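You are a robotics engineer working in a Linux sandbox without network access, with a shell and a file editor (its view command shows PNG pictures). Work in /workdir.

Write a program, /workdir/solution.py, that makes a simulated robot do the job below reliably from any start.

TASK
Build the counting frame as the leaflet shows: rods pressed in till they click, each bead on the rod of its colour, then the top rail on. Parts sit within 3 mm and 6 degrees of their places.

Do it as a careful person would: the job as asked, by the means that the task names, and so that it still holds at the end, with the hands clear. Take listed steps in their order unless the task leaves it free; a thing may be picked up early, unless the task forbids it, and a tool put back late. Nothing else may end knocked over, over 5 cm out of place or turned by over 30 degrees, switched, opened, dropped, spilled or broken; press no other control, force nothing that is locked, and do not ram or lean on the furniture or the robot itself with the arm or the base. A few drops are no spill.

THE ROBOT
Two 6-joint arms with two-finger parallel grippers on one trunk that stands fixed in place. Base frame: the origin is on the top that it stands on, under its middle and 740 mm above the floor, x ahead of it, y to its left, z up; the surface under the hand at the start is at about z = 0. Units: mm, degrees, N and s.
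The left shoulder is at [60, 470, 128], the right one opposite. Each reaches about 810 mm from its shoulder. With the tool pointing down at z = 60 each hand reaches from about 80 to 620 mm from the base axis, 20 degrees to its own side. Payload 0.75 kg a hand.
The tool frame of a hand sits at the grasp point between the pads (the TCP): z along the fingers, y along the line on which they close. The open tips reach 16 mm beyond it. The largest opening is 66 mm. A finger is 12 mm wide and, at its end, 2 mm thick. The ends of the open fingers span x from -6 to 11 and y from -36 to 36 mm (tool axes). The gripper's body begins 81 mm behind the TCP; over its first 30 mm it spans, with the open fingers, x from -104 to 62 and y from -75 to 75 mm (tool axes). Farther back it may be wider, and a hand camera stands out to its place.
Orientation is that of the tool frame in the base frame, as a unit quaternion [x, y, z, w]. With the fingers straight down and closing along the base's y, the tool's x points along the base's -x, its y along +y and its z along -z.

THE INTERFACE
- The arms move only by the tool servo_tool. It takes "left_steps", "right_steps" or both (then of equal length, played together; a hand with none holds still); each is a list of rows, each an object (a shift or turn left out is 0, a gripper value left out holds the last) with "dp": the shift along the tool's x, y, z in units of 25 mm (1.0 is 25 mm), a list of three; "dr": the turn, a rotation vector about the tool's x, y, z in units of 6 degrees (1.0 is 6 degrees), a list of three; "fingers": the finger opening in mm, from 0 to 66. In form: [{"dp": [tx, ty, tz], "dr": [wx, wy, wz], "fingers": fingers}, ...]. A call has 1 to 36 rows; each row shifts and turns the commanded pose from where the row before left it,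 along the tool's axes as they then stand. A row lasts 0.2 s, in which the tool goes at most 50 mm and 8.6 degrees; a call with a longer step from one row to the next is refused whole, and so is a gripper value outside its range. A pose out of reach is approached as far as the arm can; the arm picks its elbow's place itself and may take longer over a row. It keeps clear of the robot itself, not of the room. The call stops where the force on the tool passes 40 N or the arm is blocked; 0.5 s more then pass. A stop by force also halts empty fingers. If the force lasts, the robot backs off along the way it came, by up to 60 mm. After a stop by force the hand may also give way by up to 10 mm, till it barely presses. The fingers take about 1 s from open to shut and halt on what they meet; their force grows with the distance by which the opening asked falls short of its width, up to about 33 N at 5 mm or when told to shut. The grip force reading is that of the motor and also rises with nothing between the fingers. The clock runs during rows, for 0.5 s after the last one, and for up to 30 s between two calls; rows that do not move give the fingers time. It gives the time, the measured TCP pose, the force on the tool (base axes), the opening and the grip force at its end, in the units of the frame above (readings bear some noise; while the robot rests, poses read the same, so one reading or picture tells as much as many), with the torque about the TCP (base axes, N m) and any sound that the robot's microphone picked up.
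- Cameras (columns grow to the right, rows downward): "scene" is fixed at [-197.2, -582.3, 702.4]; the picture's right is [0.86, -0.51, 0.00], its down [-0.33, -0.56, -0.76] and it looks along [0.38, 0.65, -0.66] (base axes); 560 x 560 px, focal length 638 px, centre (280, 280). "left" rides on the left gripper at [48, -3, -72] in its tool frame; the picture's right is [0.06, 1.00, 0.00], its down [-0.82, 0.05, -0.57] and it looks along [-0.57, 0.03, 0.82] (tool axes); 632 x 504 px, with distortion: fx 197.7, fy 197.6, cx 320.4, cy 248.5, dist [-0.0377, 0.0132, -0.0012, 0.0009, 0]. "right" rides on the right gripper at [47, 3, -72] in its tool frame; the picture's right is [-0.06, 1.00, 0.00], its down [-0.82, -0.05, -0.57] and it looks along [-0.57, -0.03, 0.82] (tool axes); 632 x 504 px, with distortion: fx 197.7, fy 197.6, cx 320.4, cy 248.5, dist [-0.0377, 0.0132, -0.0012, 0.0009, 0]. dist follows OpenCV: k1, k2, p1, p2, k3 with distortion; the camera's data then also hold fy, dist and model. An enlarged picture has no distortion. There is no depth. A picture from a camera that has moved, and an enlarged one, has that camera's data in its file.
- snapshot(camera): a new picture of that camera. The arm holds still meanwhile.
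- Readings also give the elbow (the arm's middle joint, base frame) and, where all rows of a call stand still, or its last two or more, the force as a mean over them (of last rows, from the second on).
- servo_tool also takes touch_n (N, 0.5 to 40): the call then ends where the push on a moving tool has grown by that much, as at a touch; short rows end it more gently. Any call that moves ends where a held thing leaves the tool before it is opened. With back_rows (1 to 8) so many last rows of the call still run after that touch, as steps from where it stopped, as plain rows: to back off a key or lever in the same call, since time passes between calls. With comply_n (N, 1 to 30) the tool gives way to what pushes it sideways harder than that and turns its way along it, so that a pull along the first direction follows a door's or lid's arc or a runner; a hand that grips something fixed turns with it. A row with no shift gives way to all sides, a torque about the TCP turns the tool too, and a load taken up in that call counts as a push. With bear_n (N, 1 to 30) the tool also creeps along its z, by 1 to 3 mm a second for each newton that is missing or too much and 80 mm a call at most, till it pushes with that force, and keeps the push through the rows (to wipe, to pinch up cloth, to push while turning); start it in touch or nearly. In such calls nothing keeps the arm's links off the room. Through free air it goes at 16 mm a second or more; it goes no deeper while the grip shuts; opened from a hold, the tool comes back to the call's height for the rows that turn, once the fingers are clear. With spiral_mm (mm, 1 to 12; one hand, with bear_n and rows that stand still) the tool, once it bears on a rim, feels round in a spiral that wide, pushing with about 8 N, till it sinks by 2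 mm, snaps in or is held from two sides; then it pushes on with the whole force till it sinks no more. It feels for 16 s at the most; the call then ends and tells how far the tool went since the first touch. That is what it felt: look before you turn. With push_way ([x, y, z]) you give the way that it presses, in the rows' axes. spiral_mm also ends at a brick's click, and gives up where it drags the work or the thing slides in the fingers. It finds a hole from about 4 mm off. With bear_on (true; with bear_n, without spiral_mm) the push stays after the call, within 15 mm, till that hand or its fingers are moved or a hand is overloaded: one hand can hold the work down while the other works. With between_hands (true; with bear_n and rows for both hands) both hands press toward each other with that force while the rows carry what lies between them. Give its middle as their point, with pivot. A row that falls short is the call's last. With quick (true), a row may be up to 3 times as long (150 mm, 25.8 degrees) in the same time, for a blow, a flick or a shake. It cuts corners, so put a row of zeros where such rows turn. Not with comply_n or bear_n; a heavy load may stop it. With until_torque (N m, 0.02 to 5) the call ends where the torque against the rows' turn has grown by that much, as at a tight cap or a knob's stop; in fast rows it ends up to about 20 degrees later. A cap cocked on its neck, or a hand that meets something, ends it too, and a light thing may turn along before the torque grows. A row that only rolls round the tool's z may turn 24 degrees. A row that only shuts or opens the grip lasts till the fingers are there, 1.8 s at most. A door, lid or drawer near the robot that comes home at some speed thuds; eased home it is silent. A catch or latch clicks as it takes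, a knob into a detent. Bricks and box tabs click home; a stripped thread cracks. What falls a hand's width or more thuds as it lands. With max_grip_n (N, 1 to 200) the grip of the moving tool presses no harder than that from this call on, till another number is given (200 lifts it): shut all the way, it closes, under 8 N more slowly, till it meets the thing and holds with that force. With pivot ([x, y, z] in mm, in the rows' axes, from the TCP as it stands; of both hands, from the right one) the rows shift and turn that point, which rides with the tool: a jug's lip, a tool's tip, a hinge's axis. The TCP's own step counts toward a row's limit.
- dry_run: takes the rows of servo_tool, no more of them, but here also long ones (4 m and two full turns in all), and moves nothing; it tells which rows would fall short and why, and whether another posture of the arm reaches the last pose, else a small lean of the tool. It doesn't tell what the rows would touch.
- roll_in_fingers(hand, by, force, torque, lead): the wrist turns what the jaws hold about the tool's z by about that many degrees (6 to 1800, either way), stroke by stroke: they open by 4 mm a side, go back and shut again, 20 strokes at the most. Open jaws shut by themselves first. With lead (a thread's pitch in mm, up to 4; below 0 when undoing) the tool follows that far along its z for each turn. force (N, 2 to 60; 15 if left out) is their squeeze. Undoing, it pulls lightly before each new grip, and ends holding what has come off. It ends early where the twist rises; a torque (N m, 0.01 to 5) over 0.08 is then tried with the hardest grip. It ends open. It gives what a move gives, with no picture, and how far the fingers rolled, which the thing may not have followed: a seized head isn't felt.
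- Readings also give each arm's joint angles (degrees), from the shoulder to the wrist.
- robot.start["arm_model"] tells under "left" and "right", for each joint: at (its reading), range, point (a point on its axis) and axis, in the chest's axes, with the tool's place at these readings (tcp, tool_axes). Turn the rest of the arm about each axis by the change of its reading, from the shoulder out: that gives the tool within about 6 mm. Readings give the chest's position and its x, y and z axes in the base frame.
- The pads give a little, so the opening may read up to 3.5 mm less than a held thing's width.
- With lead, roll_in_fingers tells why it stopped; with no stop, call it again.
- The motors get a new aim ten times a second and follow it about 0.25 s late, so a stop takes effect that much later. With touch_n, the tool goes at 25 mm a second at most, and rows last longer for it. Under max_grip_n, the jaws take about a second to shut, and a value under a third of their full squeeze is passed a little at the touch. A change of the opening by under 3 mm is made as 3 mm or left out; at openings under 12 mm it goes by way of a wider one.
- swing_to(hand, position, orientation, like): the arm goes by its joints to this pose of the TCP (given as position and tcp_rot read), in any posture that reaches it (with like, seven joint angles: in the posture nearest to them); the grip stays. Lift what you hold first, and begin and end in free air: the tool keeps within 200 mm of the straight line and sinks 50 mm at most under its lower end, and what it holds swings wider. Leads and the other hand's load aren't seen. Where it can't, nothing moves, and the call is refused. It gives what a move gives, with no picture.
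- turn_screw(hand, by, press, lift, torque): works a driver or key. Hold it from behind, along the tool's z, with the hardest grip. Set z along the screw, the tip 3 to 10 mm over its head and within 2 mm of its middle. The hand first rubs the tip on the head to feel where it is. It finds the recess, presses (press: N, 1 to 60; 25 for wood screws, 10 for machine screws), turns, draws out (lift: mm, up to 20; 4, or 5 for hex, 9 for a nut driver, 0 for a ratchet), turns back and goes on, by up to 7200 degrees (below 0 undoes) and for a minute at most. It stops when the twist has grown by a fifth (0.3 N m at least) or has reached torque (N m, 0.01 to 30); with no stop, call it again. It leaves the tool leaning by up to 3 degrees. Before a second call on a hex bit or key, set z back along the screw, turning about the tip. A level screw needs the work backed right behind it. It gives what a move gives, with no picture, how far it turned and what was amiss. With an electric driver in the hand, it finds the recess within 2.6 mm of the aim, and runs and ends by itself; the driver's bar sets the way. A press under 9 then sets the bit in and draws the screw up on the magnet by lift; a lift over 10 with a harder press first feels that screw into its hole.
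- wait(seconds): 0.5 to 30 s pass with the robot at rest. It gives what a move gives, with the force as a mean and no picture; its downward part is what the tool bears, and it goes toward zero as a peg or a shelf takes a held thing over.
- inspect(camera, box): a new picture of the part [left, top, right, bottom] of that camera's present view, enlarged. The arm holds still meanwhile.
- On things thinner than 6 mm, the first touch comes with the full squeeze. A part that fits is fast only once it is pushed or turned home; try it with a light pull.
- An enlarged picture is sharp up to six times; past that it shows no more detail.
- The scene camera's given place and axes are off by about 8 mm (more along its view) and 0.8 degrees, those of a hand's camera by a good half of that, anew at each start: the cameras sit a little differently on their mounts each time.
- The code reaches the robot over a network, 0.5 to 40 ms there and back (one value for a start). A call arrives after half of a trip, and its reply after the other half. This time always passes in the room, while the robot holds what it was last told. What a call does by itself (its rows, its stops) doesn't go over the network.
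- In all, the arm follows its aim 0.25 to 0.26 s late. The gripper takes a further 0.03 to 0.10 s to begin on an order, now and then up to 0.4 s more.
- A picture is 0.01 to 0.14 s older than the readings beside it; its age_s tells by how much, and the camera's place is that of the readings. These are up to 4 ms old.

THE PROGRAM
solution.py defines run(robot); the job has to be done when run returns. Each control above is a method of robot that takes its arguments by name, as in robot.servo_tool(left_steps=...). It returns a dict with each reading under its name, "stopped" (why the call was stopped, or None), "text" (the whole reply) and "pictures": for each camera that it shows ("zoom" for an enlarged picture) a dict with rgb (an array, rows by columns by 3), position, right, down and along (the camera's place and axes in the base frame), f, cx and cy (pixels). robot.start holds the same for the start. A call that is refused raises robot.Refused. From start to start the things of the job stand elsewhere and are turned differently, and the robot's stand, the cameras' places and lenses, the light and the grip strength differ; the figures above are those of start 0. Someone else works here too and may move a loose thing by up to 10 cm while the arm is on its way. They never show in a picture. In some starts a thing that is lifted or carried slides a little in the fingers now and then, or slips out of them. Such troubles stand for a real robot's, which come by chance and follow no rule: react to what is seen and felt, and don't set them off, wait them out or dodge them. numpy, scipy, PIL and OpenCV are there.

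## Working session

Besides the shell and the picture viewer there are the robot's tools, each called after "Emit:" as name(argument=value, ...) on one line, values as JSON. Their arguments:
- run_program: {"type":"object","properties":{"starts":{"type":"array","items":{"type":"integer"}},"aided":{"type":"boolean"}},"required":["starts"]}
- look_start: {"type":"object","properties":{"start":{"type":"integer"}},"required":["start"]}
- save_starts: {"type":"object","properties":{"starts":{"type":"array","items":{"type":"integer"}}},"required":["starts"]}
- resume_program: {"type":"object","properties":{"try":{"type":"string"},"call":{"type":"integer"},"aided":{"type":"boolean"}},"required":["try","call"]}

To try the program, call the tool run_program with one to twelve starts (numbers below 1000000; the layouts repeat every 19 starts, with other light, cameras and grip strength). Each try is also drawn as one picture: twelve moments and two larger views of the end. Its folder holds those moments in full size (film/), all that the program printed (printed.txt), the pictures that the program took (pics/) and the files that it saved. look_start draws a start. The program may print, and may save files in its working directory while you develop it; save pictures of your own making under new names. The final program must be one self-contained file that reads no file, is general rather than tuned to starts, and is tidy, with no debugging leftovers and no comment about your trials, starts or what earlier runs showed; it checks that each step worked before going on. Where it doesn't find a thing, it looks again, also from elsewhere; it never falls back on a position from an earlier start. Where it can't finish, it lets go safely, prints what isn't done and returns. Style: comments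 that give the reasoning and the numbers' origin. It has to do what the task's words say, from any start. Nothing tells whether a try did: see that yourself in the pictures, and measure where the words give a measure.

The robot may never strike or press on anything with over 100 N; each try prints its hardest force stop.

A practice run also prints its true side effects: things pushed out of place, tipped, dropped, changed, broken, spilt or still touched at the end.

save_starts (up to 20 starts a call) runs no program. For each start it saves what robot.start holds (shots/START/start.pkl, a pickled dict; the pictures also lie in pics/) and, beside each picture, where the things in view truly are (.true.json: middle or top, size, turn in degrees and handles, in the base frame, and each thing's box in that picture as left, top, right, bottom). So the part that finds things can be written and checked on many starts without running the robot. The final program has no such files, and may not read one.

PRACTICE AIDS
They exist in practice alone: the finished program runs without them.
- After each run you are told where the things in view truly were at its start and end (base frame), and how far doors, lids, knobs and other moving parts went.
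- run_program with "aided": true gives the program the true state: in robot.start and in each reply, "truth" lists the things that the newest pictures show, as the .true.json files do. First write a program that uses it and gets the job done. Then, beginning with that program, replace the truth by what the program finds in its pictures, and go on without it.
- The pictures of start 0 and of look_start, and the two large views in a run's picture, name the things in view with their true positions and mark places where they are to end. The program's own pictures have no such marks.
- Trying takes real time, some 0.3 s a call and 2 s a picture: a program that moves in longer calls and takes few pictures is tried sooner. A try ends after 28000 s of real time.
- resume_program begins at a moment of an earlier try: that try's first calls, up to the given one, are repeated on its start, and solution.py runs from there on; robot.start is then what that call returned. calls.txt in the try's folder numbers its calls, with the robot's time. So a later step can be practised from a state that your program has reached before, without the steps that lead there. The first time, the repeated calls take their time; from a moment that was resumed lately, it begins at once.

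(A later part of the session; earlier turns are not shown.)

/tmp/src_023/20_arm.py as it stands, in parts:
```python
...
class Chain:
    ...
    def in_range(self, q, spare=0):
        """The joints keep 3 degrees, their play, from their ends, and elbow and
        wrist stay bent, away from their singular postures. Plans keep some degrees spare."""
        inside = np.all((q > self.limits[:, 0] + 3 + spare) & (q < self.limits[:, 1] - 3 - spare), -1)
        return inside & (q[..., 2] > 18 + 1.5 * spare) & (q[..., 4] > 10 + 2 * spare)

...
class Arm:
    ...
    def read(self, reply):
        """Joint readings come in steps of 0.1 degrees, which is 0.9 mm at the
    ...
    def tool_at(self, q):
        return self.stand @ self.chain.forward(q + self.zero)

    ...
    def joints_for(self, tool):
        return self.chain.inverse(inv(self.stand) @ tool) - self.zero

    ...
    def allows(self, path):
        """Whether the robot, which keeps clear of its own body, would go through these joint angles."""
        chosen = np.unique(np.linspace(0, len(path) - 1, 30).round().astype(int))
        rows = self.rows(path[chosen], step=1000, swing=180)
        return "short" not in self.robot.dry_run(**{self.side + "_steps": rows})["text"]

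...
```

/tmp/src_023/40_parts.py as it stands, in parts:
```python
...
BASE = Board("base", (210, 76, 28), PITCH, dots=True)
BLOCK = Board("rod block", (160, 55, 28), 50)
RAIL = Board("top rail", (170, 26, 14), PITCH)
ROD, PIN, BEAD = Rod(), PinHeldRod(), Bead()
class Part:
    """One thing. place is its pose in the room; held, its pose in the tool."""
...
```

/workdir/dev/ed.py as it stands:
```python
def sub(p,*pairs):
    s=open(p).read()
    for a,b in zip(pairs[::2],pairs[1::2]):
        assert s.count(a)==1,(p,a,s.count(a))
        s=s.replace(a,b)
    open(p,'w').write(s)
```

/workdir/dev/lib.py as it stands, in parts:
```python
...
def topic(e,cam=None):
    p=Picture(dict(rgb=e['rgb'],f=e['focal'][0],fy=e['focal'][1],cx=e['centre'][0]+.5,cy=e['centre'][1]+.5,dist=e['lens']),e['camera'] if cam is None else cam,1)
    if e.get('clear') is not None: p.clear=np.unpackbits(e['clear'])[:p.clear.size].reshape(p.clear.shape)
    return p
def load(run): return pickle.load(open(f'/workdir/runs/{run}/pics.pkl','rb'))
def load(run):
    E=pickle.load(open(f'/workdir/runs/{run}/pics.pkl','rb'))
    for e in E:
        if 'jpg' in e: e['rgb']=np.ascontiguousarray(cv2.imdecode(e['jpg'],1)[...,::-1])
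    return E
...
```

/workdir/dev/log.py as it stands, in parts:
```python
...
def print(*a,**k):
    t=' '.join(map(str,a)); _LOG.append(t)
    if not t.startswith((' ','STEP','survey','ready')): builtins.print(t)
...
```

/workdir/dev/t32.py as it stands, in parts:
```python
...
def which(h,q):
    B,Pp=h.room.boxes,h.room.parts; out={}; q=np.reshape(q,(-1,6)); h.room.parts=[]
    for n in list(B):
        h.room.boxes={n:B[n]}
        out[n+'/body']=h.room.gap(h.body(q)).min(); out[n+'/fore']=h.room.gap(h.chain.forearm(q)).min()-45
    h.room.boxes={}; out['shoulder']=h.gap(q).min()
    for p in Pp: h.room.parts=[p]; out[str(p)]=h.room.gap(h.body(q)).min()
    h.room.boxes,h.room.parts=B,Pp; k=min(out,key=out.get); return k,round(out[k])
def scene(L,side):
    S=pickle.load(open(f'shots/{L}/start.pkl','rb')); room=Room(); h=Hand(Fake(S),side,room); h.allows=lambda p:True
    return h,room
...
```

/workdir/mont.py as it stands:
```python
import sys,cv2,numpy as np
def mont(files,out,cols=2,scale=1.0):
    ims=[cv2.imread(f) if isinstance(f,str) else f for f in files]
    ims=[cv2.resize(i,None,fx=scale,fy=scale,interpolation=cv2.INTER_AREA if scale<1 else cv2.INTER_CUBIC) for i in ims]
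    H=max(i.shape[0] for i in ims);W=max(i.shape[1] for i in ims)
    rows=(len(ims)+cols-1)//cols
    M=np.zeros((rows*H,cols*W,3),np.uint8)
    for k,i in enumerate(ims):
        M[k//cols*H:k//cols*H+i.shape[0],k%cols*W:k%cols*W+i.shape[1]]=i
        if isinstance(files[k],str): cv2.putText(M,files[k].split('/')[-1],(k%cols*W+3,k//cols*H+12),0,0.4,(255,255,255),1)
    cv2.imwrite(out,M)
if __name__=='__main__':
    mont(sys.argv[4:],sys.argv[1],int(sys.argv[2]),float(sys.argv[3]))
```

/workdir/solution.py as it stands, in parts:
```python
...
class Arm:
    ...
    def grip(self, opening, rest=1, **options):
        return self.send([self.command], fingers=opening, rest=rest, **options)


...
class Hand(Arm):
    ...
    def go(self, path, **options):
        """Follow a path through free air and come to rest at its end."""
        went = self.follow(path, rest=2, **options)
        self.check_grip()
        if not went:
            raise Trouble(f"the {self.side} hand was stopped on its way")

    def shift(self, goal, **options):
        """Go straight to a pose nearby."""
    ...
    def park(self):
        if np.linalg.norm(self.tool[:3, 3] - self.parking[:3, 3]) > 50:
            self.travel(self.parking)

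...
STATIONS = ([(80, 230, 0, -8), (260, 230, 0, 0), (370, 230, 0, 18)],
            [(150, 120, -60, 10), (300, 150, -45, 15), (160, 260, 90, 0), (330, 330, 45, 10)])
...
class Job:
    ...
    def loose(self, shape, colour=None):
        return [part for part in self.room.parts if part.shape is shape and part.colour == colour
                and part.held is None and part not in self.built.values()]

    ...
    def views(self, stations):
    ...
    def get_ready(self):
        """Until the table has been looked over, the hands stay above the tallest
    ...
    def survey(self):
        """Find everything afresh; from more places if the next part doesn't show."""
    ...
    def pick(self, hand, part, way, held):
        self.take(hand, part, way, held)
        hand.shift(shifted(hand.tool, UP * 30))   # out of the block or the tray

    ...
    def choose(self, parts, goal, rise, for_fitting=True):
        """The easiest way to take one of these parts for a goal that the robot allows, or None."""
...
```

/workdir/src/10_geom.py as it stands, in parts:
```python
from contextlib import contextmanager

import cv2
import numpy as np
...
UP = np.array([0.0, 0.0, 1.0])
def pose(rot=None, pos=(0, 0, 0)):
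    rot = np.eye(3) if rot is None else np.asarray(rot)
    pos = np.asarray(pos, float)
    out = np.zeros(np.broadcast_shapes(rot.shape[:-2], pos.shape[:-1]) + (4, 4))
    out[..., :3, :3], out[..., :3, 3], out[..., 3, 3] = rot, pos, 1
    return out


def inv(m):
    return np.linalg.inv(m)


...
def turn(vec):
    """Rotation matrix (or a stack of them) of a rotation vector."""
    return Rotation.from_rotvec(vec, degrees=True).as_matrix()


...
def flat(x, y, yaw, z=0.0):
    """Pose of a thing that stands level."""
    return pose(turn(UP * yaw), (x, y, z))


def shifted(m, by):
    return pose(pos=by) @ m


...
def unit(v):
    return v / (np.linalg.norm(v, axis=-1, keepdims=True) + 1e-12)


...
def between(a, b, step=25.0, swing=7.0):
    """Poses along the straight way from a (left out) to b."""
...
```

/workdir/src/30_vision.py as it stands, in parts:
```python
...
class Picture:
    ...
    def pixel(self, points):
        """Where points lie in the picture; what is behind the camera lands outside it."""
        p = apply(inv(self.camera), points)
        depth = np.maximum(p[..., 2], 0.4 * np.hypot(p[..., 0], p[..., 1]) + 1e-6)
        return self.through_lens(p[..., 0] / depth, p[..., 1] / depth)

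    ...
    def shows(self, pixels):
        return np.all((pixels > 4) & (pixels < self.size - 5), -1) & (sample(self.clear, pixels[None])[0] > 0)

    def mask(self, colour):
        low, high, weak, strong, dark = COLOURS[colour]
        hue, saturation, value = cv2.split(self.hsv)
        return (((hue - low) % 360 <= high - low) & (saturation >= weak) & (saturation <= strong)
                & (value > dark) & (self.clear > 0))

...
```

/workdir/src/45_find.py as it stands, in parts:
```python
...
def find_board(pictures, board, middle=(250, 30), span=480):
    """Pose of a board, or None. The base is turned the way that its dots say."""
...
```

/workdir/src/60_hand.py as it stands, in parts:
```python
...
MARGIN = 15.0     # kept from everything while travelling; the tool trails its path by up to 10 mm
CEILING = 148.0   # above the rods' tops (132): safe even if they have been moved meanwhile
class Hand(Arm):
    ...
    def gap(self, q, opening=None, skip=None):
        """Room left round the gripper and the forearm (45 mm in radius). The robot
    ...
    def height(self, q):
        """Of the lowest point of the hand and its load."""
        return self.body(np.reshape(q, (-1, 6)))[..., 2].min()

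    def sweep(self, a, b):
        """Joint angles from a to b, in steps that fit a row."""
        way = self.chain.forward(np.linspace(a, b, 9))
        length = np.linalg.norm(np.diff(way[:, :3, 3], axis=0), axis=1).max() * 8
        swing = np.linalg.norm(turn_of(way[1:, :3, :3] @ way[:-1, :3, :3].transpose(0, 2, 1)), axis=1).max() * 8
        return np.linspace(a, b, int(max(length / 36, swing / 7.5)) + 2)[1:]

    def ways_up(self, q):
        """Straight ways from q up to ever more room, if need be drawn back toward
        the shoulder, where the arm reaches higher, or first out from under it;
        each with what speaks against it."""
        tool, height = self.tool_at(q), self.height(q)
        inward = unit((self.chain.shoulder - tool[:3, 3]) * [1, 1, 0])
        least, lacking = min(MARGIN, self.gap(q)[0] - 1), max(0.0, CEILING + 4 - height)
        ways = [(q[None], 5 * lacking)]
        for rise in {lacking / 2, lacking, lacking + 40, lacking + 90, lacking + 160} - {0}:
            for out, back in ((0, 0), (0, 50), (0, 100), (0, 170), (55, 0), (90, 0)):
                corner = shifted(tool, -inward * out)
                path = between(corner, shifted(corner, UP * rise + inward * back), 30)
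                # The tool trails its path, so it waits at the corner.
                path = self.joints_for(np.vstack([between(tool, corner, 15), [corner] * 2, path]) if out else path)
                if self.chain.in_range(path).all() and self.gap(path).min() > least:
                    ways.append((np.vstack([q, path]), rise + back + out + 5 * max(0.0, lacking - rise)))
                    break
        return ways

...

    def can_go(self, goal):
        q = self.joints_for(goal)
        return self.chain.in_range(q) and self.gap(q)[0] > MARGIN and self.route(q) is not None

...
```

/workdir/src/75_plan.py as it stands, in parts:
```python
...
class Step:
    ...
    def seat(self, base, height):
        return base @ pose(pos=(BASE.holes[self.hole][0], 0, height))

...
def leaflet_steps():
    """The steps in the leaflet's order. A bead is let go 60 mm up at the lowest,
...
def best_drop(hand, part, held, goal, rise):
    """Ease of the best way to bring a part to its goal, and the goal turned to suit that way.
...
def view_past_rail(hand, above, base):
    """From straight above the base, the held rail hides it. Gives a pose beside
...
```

```bash
cd /workdir && export PYTHONPATH=dev:$PYTHONPATH && python - <<'E'
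s=open('src/60_hand.py').read()
a=s.index('    def ways_up(self, q):'); b=s.index('    def can_go(self, goal):')
s=s[:a]+'''    def is_free(self, q, sweep, margin):
        """Whether a sweep from q keeps this margin, also midway between its steps."""
        path = np.vstack([q, sweep])
        path = np.vstack([path, (path[1:] + path[:-1]) / 2])
        return self.gap(path).min() > margin and self.height(path) > margin

    def climb(self, q, rise, back, least, aside=None):
        """Joint angles from q straight up, drawn back toward the shoulder, where the
        arm reaches higher; before that, perhaps aside (x, y and a turn about the
        vertical). None if that leaves less than the least room."""
        tool = corner = self.tool_at(q)
        tools = np.zeros((0, 4, 4))
        if aside is not None:
            corner = pose(turn(UP * aside[2]) @ tool[:3, :3], tool[:3, 3] + (aside[0], aside[1], 0))
            tools = np.vstack([between(tool, corner, 12, 5), [corner] * 2])   # it waits for the tool to catch up
        inward = unit((self.chain.shoulder - corner[:3, 3]) * [1, 1, 0])
        path = self.joints_for(np.vstack([tools, between(corner, shifted(corner, UP * rise + inward * back), 30)]))
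        return np.vstack([q, path]) if self.chain.in_range(path).all() and self.gap(path).min() > least else None

    def ways_up(self, q):
        """Straight ways from q up to ever more room, each with what speaks against it."""
        least, lacking = min(MARGIN, self.gap(q)[0] - 1), max(0.0, CEILING + 4 - self.height(q))
        ways = [(q[None], 5 * lacking)]
        for rise in {lacking / 2, lacking, lacking + 40, lacking + 90, lacking + 160} - {0}:
            for back in (0, 50, 100, 170):
                if (way := self.climb(q, rise, back, least)) is not None:
                    ways.append((way, rise + back + 5 * max(0.0, lacking - rise)))
                    break
        return ways

    def way_out(self, q, middle, margin):
        """From a tight place, as under the shoulder or beside the mast, to a posture in the open."""
        room, lacking = self.gap(q)[0] - 1, max(0.0, CEILING + 4 - self.height(q))
        asides = [None] + [(*(turn(UP * heading)[:2, 0] * size), spin) for size in (45, 90)
                           for spin in (0, -45, 45) for heading in range(0, 360, 45)]
        for least, aside in product((margin, margin - 10), asides):
            for rise, back in ((lacking, 0), (lacking + 40, 60), (lacking + 40, 150), (lacking / 2, 0)):
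                way = self.climb(q, rise, back, min(least, room), aside)
                if way is not None and self.is_free(way[-1], across := self.sweep(way[-1], middle), margin):
                    return way, across
        return None

    def route(self, goal, margin=MARGIN):
        """Joint angles that lead up and across, and then down to the goal's,
        without touching anything. None if there is no such way."""
        options = sorted(product(self.ways_up(self.q), self.ways_up(goal)), key=lambda pair: pair[0][1] + pair[1][1])
        for (up, _), (down, _) in options:
            across = self.sweep(up[-1], down[-1])
            route = np.vstack([up[1:], across]), down[::-1][1:]
            if self.is_free(up[-1], across, margin) and self.allows(np.vstack(route)):
                return route
        middle = np.r_[self.joints_for(self.open_middle)[:5], (self.q[5] + goal[5]) / 2]
        if (out := self.way_out(self.q, middle, margin)) and (back := self.way_out(goal, middle, margin)):
            route = np.vstack([out[0][1:], out[1], self.sweep(middle, back[0][-1])]), back[0][::-1][1:]
            if self.allows(np.vstack(route)):
                return route
        return None

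'''+s[b:]
open('src/60_hand.py','w').write(s)
from ed import sub
sub('src/10_geom.py','import contextmanager\n','import contextmanager\nfrom itertools import product\n')
E
cat >> dev/t32.py <<'E'
    import time
    for L,rail,block,base,q in((4,flat(178,341,120),flat(305,287,92),flat(186,26,109),[49,-10,147,-1,52,-7]),(4,flat(114,321,127),flat(305,287,92),flat(186,26,109),[65,-6,144,5,60,9]),(11,flat(107,301,117),flat(260,303,72),flat(226,95,19),[73,-10,147,2,55,10])):
        h,room=scene(L,'left'); base=Part(BASE,base); room.parts=[base,Part(BLOCK,block)]+[Part(ROD,base.place@pose(pos=(x,0,8))) for x in(-62,0,62)]
        r=Part(RAIL,rail); T=h.tool_at(np.array(q,float)); r.held=inv(T)@rail; h.part=r; h.width=25; h.q=h.joints_for(shifted(T,UP*30))
        st=leaflet_steps()[-1]; sc,way=best_drop(h,r,r.held,st.seat(base.place,st.free),st.rise); v=view_past_rail(h,shifted(way@inv(r.held),UP*st.rise),base.place)
        t=time.time(); R=h.route(h.joints_for(v)); print('rail',which(h,h.q),R is not None,time.time()-t)
        if R is not None:
            for q in np.vstack(R)[:14:2]: print('    ',h.tool_at(q)[:3,3].round(),round(q[5]),which(h,q))
E
python dev/t32.py | tail -42
```

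```text
    164.40892795738282 [  45. -179.  212.] ('mast/body', 24)
    284.40892795738284 [  45. -179.  332.] ('mast/body', 24)
    214.40892795738282 [  45. -179.  262.] ('mast/body', 24)
    124.40892795738282 [  45. -179.  172.] ('mast/body', 24)
    373.2267838721485 [  45. -179.  110.] ('mast/body', 24)
[230. -25.   0.] 13.826922269392837 [69. 28. 82.  0. 70. 39.] ('rod', 18) True 6
[230.   0.   0.] 11.096252461361843 [ 70.  33.  74.   0.  73. 130.] ('rod', 27) True 6
[255. -25.   0.] 13.909547775064926 [66. 30. 79.  0. 71. 36.] ('rod', 27) True 6
[255.   0.   0.] 13.42566403268193 [67. 35. 71.  0. 74. 52.] ('rod', 24) True 6
[ 95. -10. 104.  -3.  90.   3.] [ 57.  -0.  75.   0. 106.  20.]
[  45. -179.  212.] ('mast/body', 24)
[  72. -169.  227.] ('mast/body', 8)
[ 100. -162.  241.] ('mast/body', 27)
[ 129. -158.  256.] ('mast foot/fore', 55)
[ 159. -158.  270.] ('mast foot/fore', 55)
[ 190. -162.  283.] ('mast foot/fore', 55)
[ 220. -169.  297.] ('mast foot/fore', 55)
[ 250. -180.  310.] ('mast foot/fore', 55)
rail ('shoulder', 16) True 0.3322923183441162
     [180. 325.  47.] -5 ('shoulder', 16)
     [180. 302.  47.] -2 ('shoulder', 16)
     [180. 291.  47.] -1 ("arm's plate 470/body", 23)
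     [180. 291.  72.] -1 ('shoulder', 25)
     [180. 291. 120.] -1 ('shoulder', 25)
     [180. 291. 169.] -1 ('shoulder', 25)
     [204. 254. 213.] -2 ('mast foot/fore', 55)
rail ("arm's turret 470/body", 10) True 0.3156406879425049
     [117. 301.  50.] 11 ('shoulder', 16)
     [117. 278.  50.] 12 ('shoulder', 16)
     [117. 267.  50.] 13 ('shoulder', 19)
     [117. 267.  75.] 14 ('shoulder', 19)
     [117. 267. 123.] 15 ('shoulder', 19)
     [117. 267. 172.] 16 ('shoulder', 19)
     [154. 231. 212.] 12 ('mast foot/fore', 55)
rail ('shoulder', 16) True 0.33175015449523926
     [ 96. 298.  49.] 13 ('shoulder', 16)
     [ 80. 282.  49.] 17 ('shoulder', 16)
     [ 72. 274.  49.] 19 ('shoulder', 20)
     [ 72. 274.  73.] 19 ('shoulder', 20)
     [ 72. 274. 122.] 20 ('shoulder', 20)
     [ 72. 274. 171.] 21 ('shoulder', 20)
     [108. 235. 209.] 27 ('mast foot/fore', 55)
```

```bash
cd /workdir && cat > dev/drop_exp.py <<'E'

# ---- dev experiment: how do parts land?
def _run(robot):
    job=Job(robot); job.get_ready(); job.survey()
    rng=np.random.default_rng(int(abs(robot.start['left_position'][0]*10)))
    for k,step in enumerate(list(job.todo)):
        try:
            parts=[p for p in job.loose(step.shape,step.colour)]
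            plan=job.choose(parts,step.seat(job.base.place,step.free),step.rise) if parts else None
            if plan is None: continue
            hand,part=plan[:2]; job.pick(*plan)
            if k%3:
                _,way=best_drop(hand,part,part.held,step.seat(job.base.place,step.free),step.rise)
                path=np.vstack(hand.route(hand.joints_for(shifted(way@inv(part.held),UP*step.rise))))
                hand.go(path[:max(1,int(len(path)*rng.uniform(0.2,0.9)))])
            print('drop',part,(hand.tool@part.held)[:3,3].round())
            hand.grip(part.shape.thickness+5,rest=3); hand.part=None; job.room.parts.remove(part)
            hand.shift(shifted(hand.tool,UP*60))
        except Trouble as t: print(t)
    list(job.views(STATIONS[0]))
    job.hands[1].park()
E
cat src/*.py dev/log.py dev/drop_exp.py > solution.py
```

```text
(no output)
```

Emit:
run_program(starts=[3,5,8,17])

```text
start 3: the program ran to its end; ended at 406 s after 409 calls; force stops 0; side effects: none; picture: runs/025_start3/film.png
truly, at the start (base frame, mm): counting frame base middle [227.0, 34.0, 14.0], turned -3.0 degrees; top rail middle [115.0, 267.0, 7.0], turned 68.0 degrees; bead middle [205.0, -182.0, 12.0], turned -129.0 degrees; bead middle [167.0, -224.0, 12.0], turned -129.0 degrees; bead middle [133.0, -268.0, 12.0], turned -129.0 degrees; bead middle [248.0, -214.0, 12.0], turned -129.0 degrees; bead middle [218.0, -261.0, 12.0], turned -129.0 degrees; bead middle [176.0, -306.0, 12.0], turned -129.0 degrees; bead middle [298.0, -254.0, 12.0], turned -129.0 degrees; bead middle [259.0, -301.0, 12.0], turned -129.0 degrees; bead middle [223.0, -342.0, 12.0], turned -129.0 degrees; rod middle [246.0, 288.0, 69.0], turned -81.0 degrees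; rod middle [254.0, 238.0, 69.0], turned -81.0 degrees; rod middle [261.0, 189.0, 69.0], turned -81.0 degrees; leaflet middle [495.0, -69.0, 133.0], turned -95.0 degrees; rod block middle [254.0, 238.0, 14.0], turned -81.0 degrees
truly, at the end (base frame, mm): counting frame base middle [227.0, 34.0, 14.0], turned -3.0 degrees; top rail middle [119.0, 265.0, 7.0], turned 65.0 degrees; bead middle [228.0, -52.0, 17.0], turned -76.0 degrees; bead middle [173.0, 15.0, 36.0], turned 173.0 degrees; bead middle [133.0, -267.0, 12.0], turned -123.0 degrees; bead middle [252.0, -215.0, 12.0], turned -133.0 degrees; bead middle [216.0, -261.0, 12.0], turned -121.0 degrees; bead middle [210.0, -21.0, 8.0], turned 147.0 degrees; bead middle [293.0, -72.0, 8.0], turned -104.0 degrees; bead middle [346.0, -25.0, 8.0], turned 15.0 degrees; bead middle [225.0, -298.0, 12.0], turned -150.0 degrees; rod middle [294.0, 142.0, 62.0], turned -71.0 degrees; rod middle [260.0, 170.0, 90.0], turned -83.0 degrees; rod middle [261.0, 190.0, 69.0], turned -78.0 degrees; rod block middle [253.0, 239.0, 14.0], turned -81.0 degrees; bead tray middle [214.0, -261.0, 6.0], turned -129.0 degrees
drop rod [256. 188.  36.]
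drop rod [255. 169. 163.]
drop rod [288. 141. 179.]
drop red bead [ 243. -218.   33.]
drop red bead [167.  12. 161.]
drop red bead [ 239. -291.  175.]
drop blue bead [ 127. -271.   33.]
drop blue bead [285. -72. 170.]
drop yellow bead [271. -69. 207.]
drop yellow bead [ 212. -263.   33.]
drop yellow bead [297. -62. 173.]
drop yellow bead [ 222. -127.  168.]
drop top rail [110. 265.  31.]

start 5: the program ran to its end; ended at 399 s after 409 calls; force stops 0; side effects: none; picture: runs/025_start5/film.png
truly, at the start (base frame, mm): counting frame base middle [244.0, 7.0, 14.0], turned -163.0 degrees; top rail middle [316.0, 139.0, 7.0], turned -162.0 degrees; bead middle [206.0, -164.0, 12.0], turned -124.0 degrees; bead middle [172.0, -209.0, 12.0], turned -124.0 degrees; bead middle [142.0, -255.0, 12.0], turned -124.0 degrees; bead middle [252.0, -192.0, 12.0], turned -124.0 degrees; bead middle [225.0, -241.0, 12.0], turned -124.0 degrees; bead middle [187.0, -290.0, 12.0], turned -124.0 degrees; bead middle [304.0, -227.0, 12.0], turned -124.0 degrees; bead middle [270.0, -277.0, 12.0], turned -124.0 degrees; bead middle [238.0, -322.0, 12.0], turned -124.0 degrees; rod middle [391.0, 347.0, 69.0], turned -120.0 degrees; rod middle [366.0, 304.0, 69.0], turned -120.0 degrees; rod middle [341.0, 261.0, 69.0], turned -120.0 degrees; bead tray middle [221.0, -242.0, 6.0], turned -124.0 degrees; leaflet middle [617.0, 59.0, 133.0], turned -88.0 degrees
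truly, at the end (base frame, mm): counting frame base middle [244.0, 7.0, 14.0], turned -163.0 degrees; top rail middle [314.0, 143.0, 7.0], turned -162.0 degrees; bead middle [195.0, -44.0, 36.0], turned -73.0 degrees; bead middle [237.0, -53.0, 8.0], turned -169.0 degrees; bead middle [142.0, -256.0, 12.0], turned -122.0 degrees; bead middle [251.0, -191.0, 12.0], turned -124.0 degrees; bead middle [225.0, -247.0, 12.0], turned -125.0 degrees; bead middle [187.0, -85.0, 8.0], turned -142.0 degrees; bead middle [287.0, -66.0, 8.0], turned -95.0 degrees; bead middle [240.0, -112.0, 8.0], turned 57.0 degrees; bead middle [324.0, -68.0, 8.0], turned -104.0 degrees; rod middle [217.0, 87.0, 5.0], turned -118.0 degrees; rod middle [322.0, 56.0, 33.0], turned -161.0 degrees; rod middle [337.0, 262.0, 69.0], turned -116.0 degrees; rod block middle [363.0, 305.0, 14.0], turned -121.0 degrees; bead tray middle [221.0, -242.0, 6.0], turned -124.0 degrees
drop rod [347. 270.  35.]
drop rod [276.  29. 154.]
the left hand doesn't reach that far
drop rod [332. 138. 163.]
drop red bead [ 265. -186.   34.]
drop red bead [263. -48. 186.]
drop red bead [340. -63. 194.]
drop blue bead [ 158. -251.   35.]
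drop blue bead [302. -70. 163.]
drop yellow bead [214. -66. 169.]
drop yellow bead [ 241. -236.   35.]
drop yellow bead [248. -72. 163.]
drop yellow bead [208. -39. 156.]
drop top rail [325. 144.  27.]

start 8: the program ran to its end; ended at 425 s after 409 calls; force stops 0; side effects: none; picture: runs/025_start8/film.png
truly, at the start (base frame, mm): counting frame base middle [274.0, 33.0, 14.0], turned -33.0 degrees; top rail middle [106.0, 235.0, 7.0], turned -150.0 degrees; bead middle [94.0, -225.0, 12.0], turned -79.0 degrees; bead middle [102.0, -281.0, 12.0], turned -79.0 degrees; bead middle [114.0, -335.0, 12.0], turned -79.0 degrees; bead middle [146.0, -212.0, 12.0], turned -79.0 degrees; bead middle [163.0, -266.0, 12.0], turned -79.0 degrees; bead middle [170.0, -327.0, 12.0], turned -79.0 degrees; bead middle [209.0, -200.0, 12.0], turned -79.0 degrees; bead middle [220.0, -260.0, 12.0], turned -79.0 degrees; bead middle [228.0, -314.0, 12.0], turned -79.0 degrees; rod middle [351.0, 332.0, 69.0], turned -109.0 degrees; rod middle [335.0, 285.0, 69.0], turned -109.0 degrees; rod middle [319.0, 238.0, 69.0], turned -109.0 degrees; leaflet middle [534.0, -5.0, 133.0], turned -83.0 degrees; rod block middle [335.0, 285.0, 14.0], turned -109.0 degrees
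truly, at the end (base frame, mm): counting frame base middle [274.0, 33.0, 14.0], turned -33.0 degrees; top rail middle [106.0, 235.0, 7.0], turned -148.0 degrees; bead middle [206.0, -95.0, 8.0], turned 104.0 degrees; bead middle [114.0, -196.0, 12.0], turned -95.0 degrees; bead middle [143.0, -291.0, 12.0], turned -88.0 degrees; bead middle [146.0, -208.0, 12.0], turned -77.0 degrees; bead middle [223.0, -142.0, 14.0], turned -96.0 degrees; bead middle [191.0, -270.0, 19.0], turned -75.0 degrees; bead middle [208.0, -197.0, 12.0], turned -81.0 degrees; bead middle [220.0, -257.0, 12.0], turned -88.0 degrees; bead middle [301.0, -190.0, 8.0], turned -177.0 degrees; rod middle [296.0, 336.0, 25.0], turned -127.0 degrees; rod middle [436.0, 209.0, 5.0], turned -62.0 degrees; rod middle [316.0, 239.0, 69.0], turned -94.0 degrees; rod block middle [332.0, 286.0, 14.0], turned -109.0 degrees; bead tray middle [158.0, -264.0, 6.0], turned -79.0 degrees
drop rod [321. 236.  37.]
drop rod [335. 285. 151.]
drop rod [359. 303. 155.]
drop red bead [ 147. -216.   35.]
drop red bead [ 283. -177.  195.]
drop red bead [ 110. -222.  182.]
drop blue bead [ 208. -203.   34.]
drop blue bead [ 147. -291.  146.]
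drop yellow bead [ 224. -162.  193.]
drop yellow bead [ 218. -264.   34.]
drop yellow bead [ 204. -278.  186.]
drop yellow bead [205. -66. 192.]
drop top rail [109. 234.  29.]

start 17: the program ran to its end; ended at 400 s after 406 calls; force stops 0; side effects: none; picture: runs/025_start17/film.png
truly, at the start (base frame, mm): counting frame base middle [252.0, -12.0, 14.0], turned -128.0 degrees; top rail middle [126.0, 239.0, 7.0], turned 73.0 degrees; bead middle [129.0, -199.0, 12.0], turned -99.0 degrees; bead middle [118.0, -254.0, 12.0], turned -99.0 degrees; bead middle [110.0, -309.0, 12.0], turned -99.0 degrees; bead middle [182.0, -205.0, 12.0], turned -99.0 degrees; bead middle [180.0, -261.0, 12.0], turned -99.0 degrees; bead middle [166.0, -321.0, 12.0], turned -99.0 degrees; bead middle [245.0, -215.0, 12.0], turned -99.0 degrees; bead middle [235.0, -274.0, 12.0], turned -99.0 degrees; bead middle [225.0, -329.0, 12.0], turned -99.0 degrees; rod middle [332.0, 253.0, 69.0], turned -50.0 degrees; rod middle [365.0, 215.0, 69.0], turned -50.0 degrees; rod middle [397.0, 177.0, 69.0], turned -50.0 degrees; rod block middle [365.0, 215.0, 14.0], turned -50.0 degrees; leaflet middle [592.0, 75.0, 133.0], turned -98.0 degrees
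truly, at the end (base frame, mm): counting frame base middle [252.0, -12.0, 14.0], turned -128.0 degrees; top rail middle [128.0, 238.0, 7.0], turned 75.0 degrees; bead middle [129.0, -200.0, 12.0], turned -99.0 degrees; bead middle [126.0, -203.0, 27.0], turned -70.0 degrees; bead middle [135.0, -261.0, 12.0], turned -114.0 degrees; bead middle [182.0, -205.0, 12.0], turned -97.0 degrees; bead middle [177.0, -257.0, 12.0], turned -102.0 degrees; bead middle [179.0, -259.0, 27.0], turned -97.0 degrees; bead middle [246.0, -215.0, 12.0], turned -97.0 degrees; bead middle [238.0, -265.0, 12.0], turned -88.0 degrees; bead middle [398.0, -167.0, 8.0], turned -81.0 degrees; rod middle [257.0, 225.0, 5.0], turned -98.0 degrees; rod middle [301.0, 150.0, 5.0], turned -48.0 degrees; rod middle [394.0, 179.0, 69.0], turned -60.0 degrees; bead tray middle [176.0, -263.0, 6.0], turned -99.0 degrees; rod block middle [362.0, 218.0, 14.0], turned -50.0 degrees
drop rod [395. 175.  35.]
drop rod [362. 216. 151.]
drop rod [328. 225. 155.]
drop red bead [ 180. -209.   33.]
drop red bead [ 292. -186.  201.]
drop red bead [ 128. -197.  171.]
drop blue bead [ 243. -218.   33.]
drop blue bead [ 132. -273.  152.]
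drop yellow bead [ 188. -264.  173.]
drop yellow bead [ 176. -264.   34.]
drop yellow bead [ 237. -262.  156.]
the yellow bead isn't where it was
drop top rail [126. 238.  28.]
```

```bash
cd /workdir && export PYTHONPATH=dev:$PYTHONPATH && python - <<'E'
from lib import *
ims=[]
for r in(3,5,8,17):
    P=load(f'025_start{r}')
    for i in(-5,-2):
        e=P[i]; im=np.ascontiguousarray(e['rgb'][...,::-1])[:300,60:572]; im=np.ascontiguousarray(im); cv2.putText(im,f'{r} {i}',(5,20),0,.7,(255,255,255),2); ims.append(im)
mont(ims,'v/a.png',2,1.25)
E
```

```text
(no output)
```

View /workdir/v/a.png

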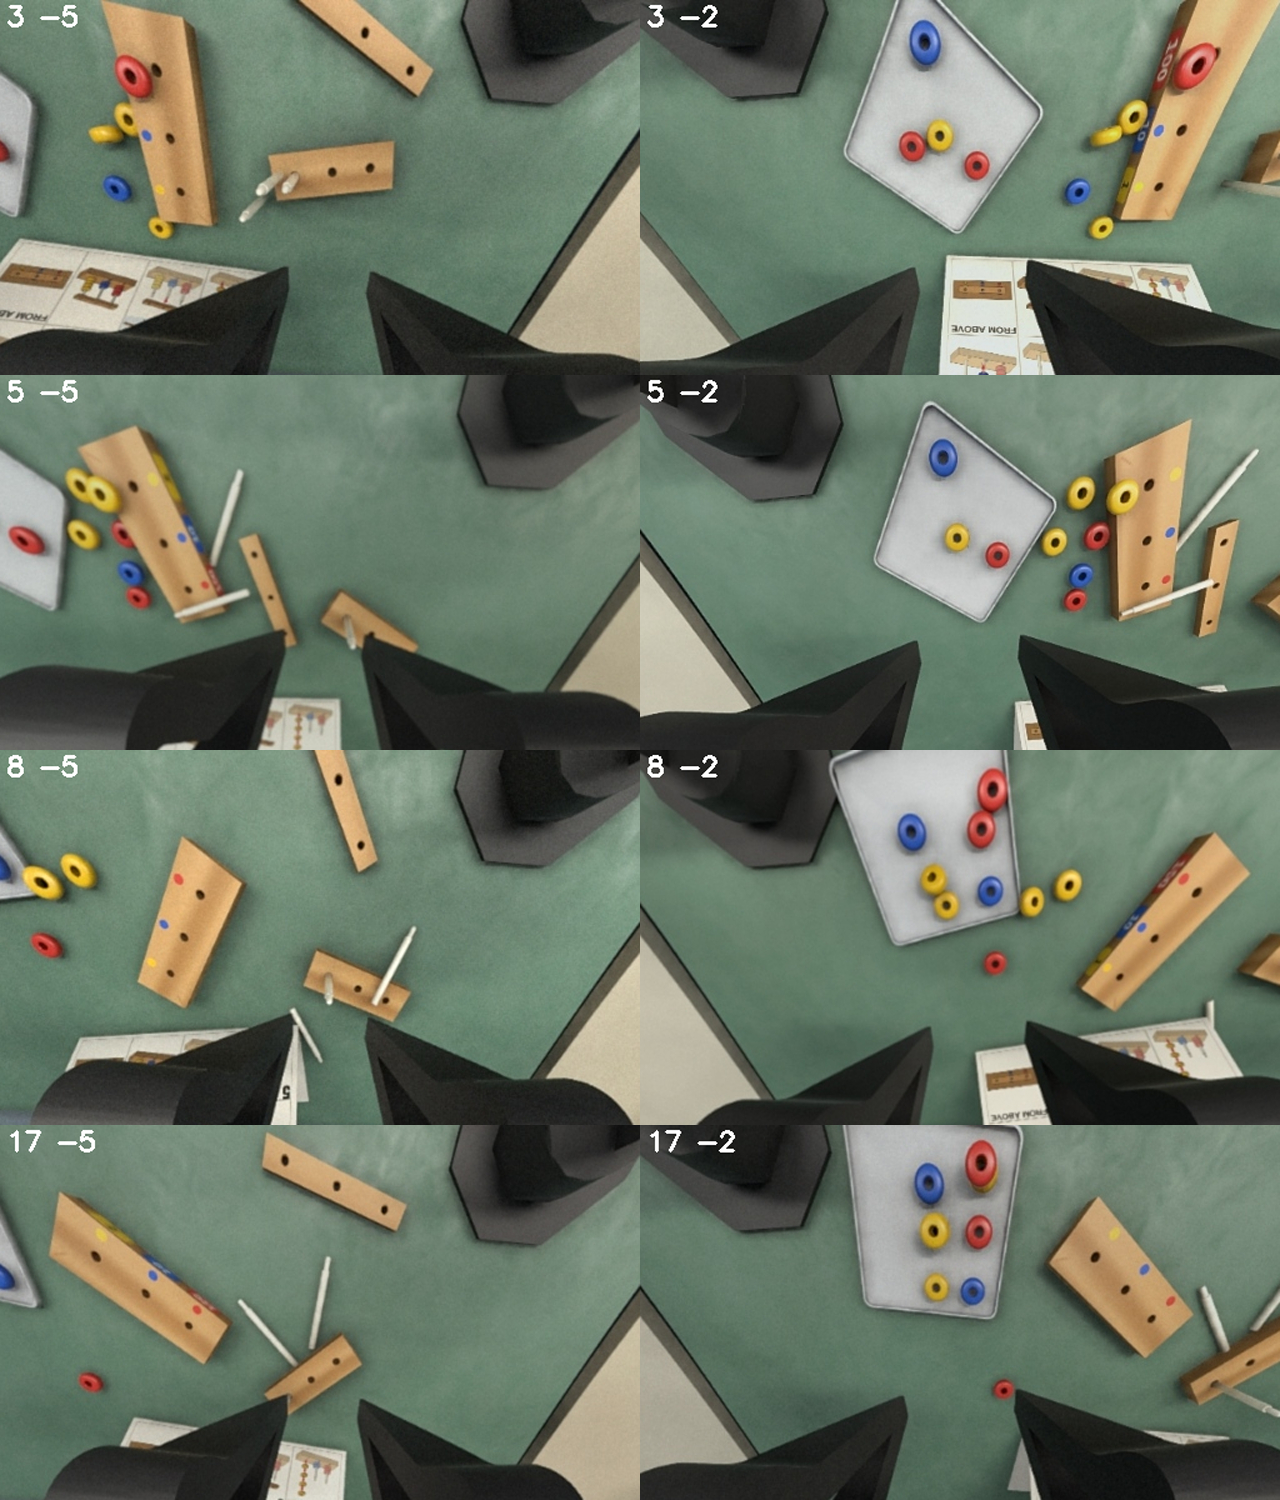

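```bash
cd /workdir && export PYTHONPATH=dev:$PYTHONPATH && cat > dev/t35.py <<'E'
from lib import *
TR={3:dict(rod=[(294,142,62),(260,170,90),(261,190,69)]),5:dict(rod=[(217,87,5),(322,56,33),(337,262,69)]),8:dict(rod=[(296,336,25),(436,209,5),(316,239,69)]),17:dict(rod=[(257,225,5),(301,150,5),(394,179,69)])}
for r in TR:
    P=load(f'025_start{r}'); ps=[topic(e) for e in P[-6:]]
    base=find_board(ps,BASE); T={3:(227,34),5:(244,7),8:(274,33),17:(252,-12)}[r]; off=np.r_[base[:2,3]-T,0]
    for c in TR[r]['rod']:
        out=[]
        for p in ps:
            u=p.pixel((np.array(c)+off)[None])
            if p.shows(u)[0]:
                x,y=u[0].round().astype(int); w=p.hsv[y-2:y+3,x-2:x+3].reshape(-1,3); k=w[:,2].argmax(); out.append('%3.0f/%.2f/%.2f'%tuple(w[k]))
        print(r,c,' '.join(out))
    p=ps[1]; m=p.mask('mat'); print('  mat sat pct',np.percentile(p.hsv[...,1][m],[1,10,50]),'val',np.percentile(p.hsv[...,2][m],[50,90,99]))
E
python dev/t35.py
```

```text
3 (294, 142, 62)  85/0.12/0.18  54/0.13/0.63 139/0.12/0.19  56/0.15/0.66
3 (260, 170, 90)  72/0.15/0.53  47/0.20/0.72  81/0.17/0.17
3 (261, 190, 69)  57/0.15/0.56  42/0.18/0.83  42/0.27/0.63  50/0.17/0.68
  mat sat pct [0.12 0.16 0.19] val [0.48 0.57 0.63]
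5 (217, 87, 5) 100/0.07/0.16  63/0.06/0.84  62/0.09/0.82  62/0.07/0.90
5 (322, 56, 33)  72/0.12/0.15  48/0.09/0.85  50/0.07/0.86 150/0.06/0.14  35/0.14/0.94  43/0.05/0.95
5 (337, 262, 69)  39/0.31/0.65  36/0.34/0.63  41/0.24/0.71  40/0.04/0.26  37/0.35/0.64
  mat sat pct [0.12 0.14 0.18] val [0.5  0.56 0.59]
8 (296, 336, 25)  63/0.07/0.93  65/0.06/0.97  67/0.08/0.90
8 (436, 209, 5)  74/0.08/0.85  66/0.07/0.79  60/0.08/0.86  92/0.11/0.10  43/0.09/0.80  48/0.10/0.88
8 (316, 239, 69)  38/0.30/0.68  40/0.23/0.78  46/0.16/0.89  70/0.09/0.18  39/0.36/0.69
  mat sat pct [0.13 0.16 0.19] val [0.52 0.6  0.64]
17 (257, 225, 5)  56/0.09/0.78  55/0.08/0.83  70/0.09/0.86  71/0.08/0.79
17 (301, 150, 5)  79/0.07/0.75  64/0.07/0.85 141/0.10/0.21  66/0.06/0.84
17 (394, 179, 69)  41/0.24/0.74  34/0.39/0.46  33/0.27/0.82  37/0.06/0.51  54/0.16/0.55
  mat sat pct [0.11 0.14 0.18] val [0.5  0.56 0.6 ]
```

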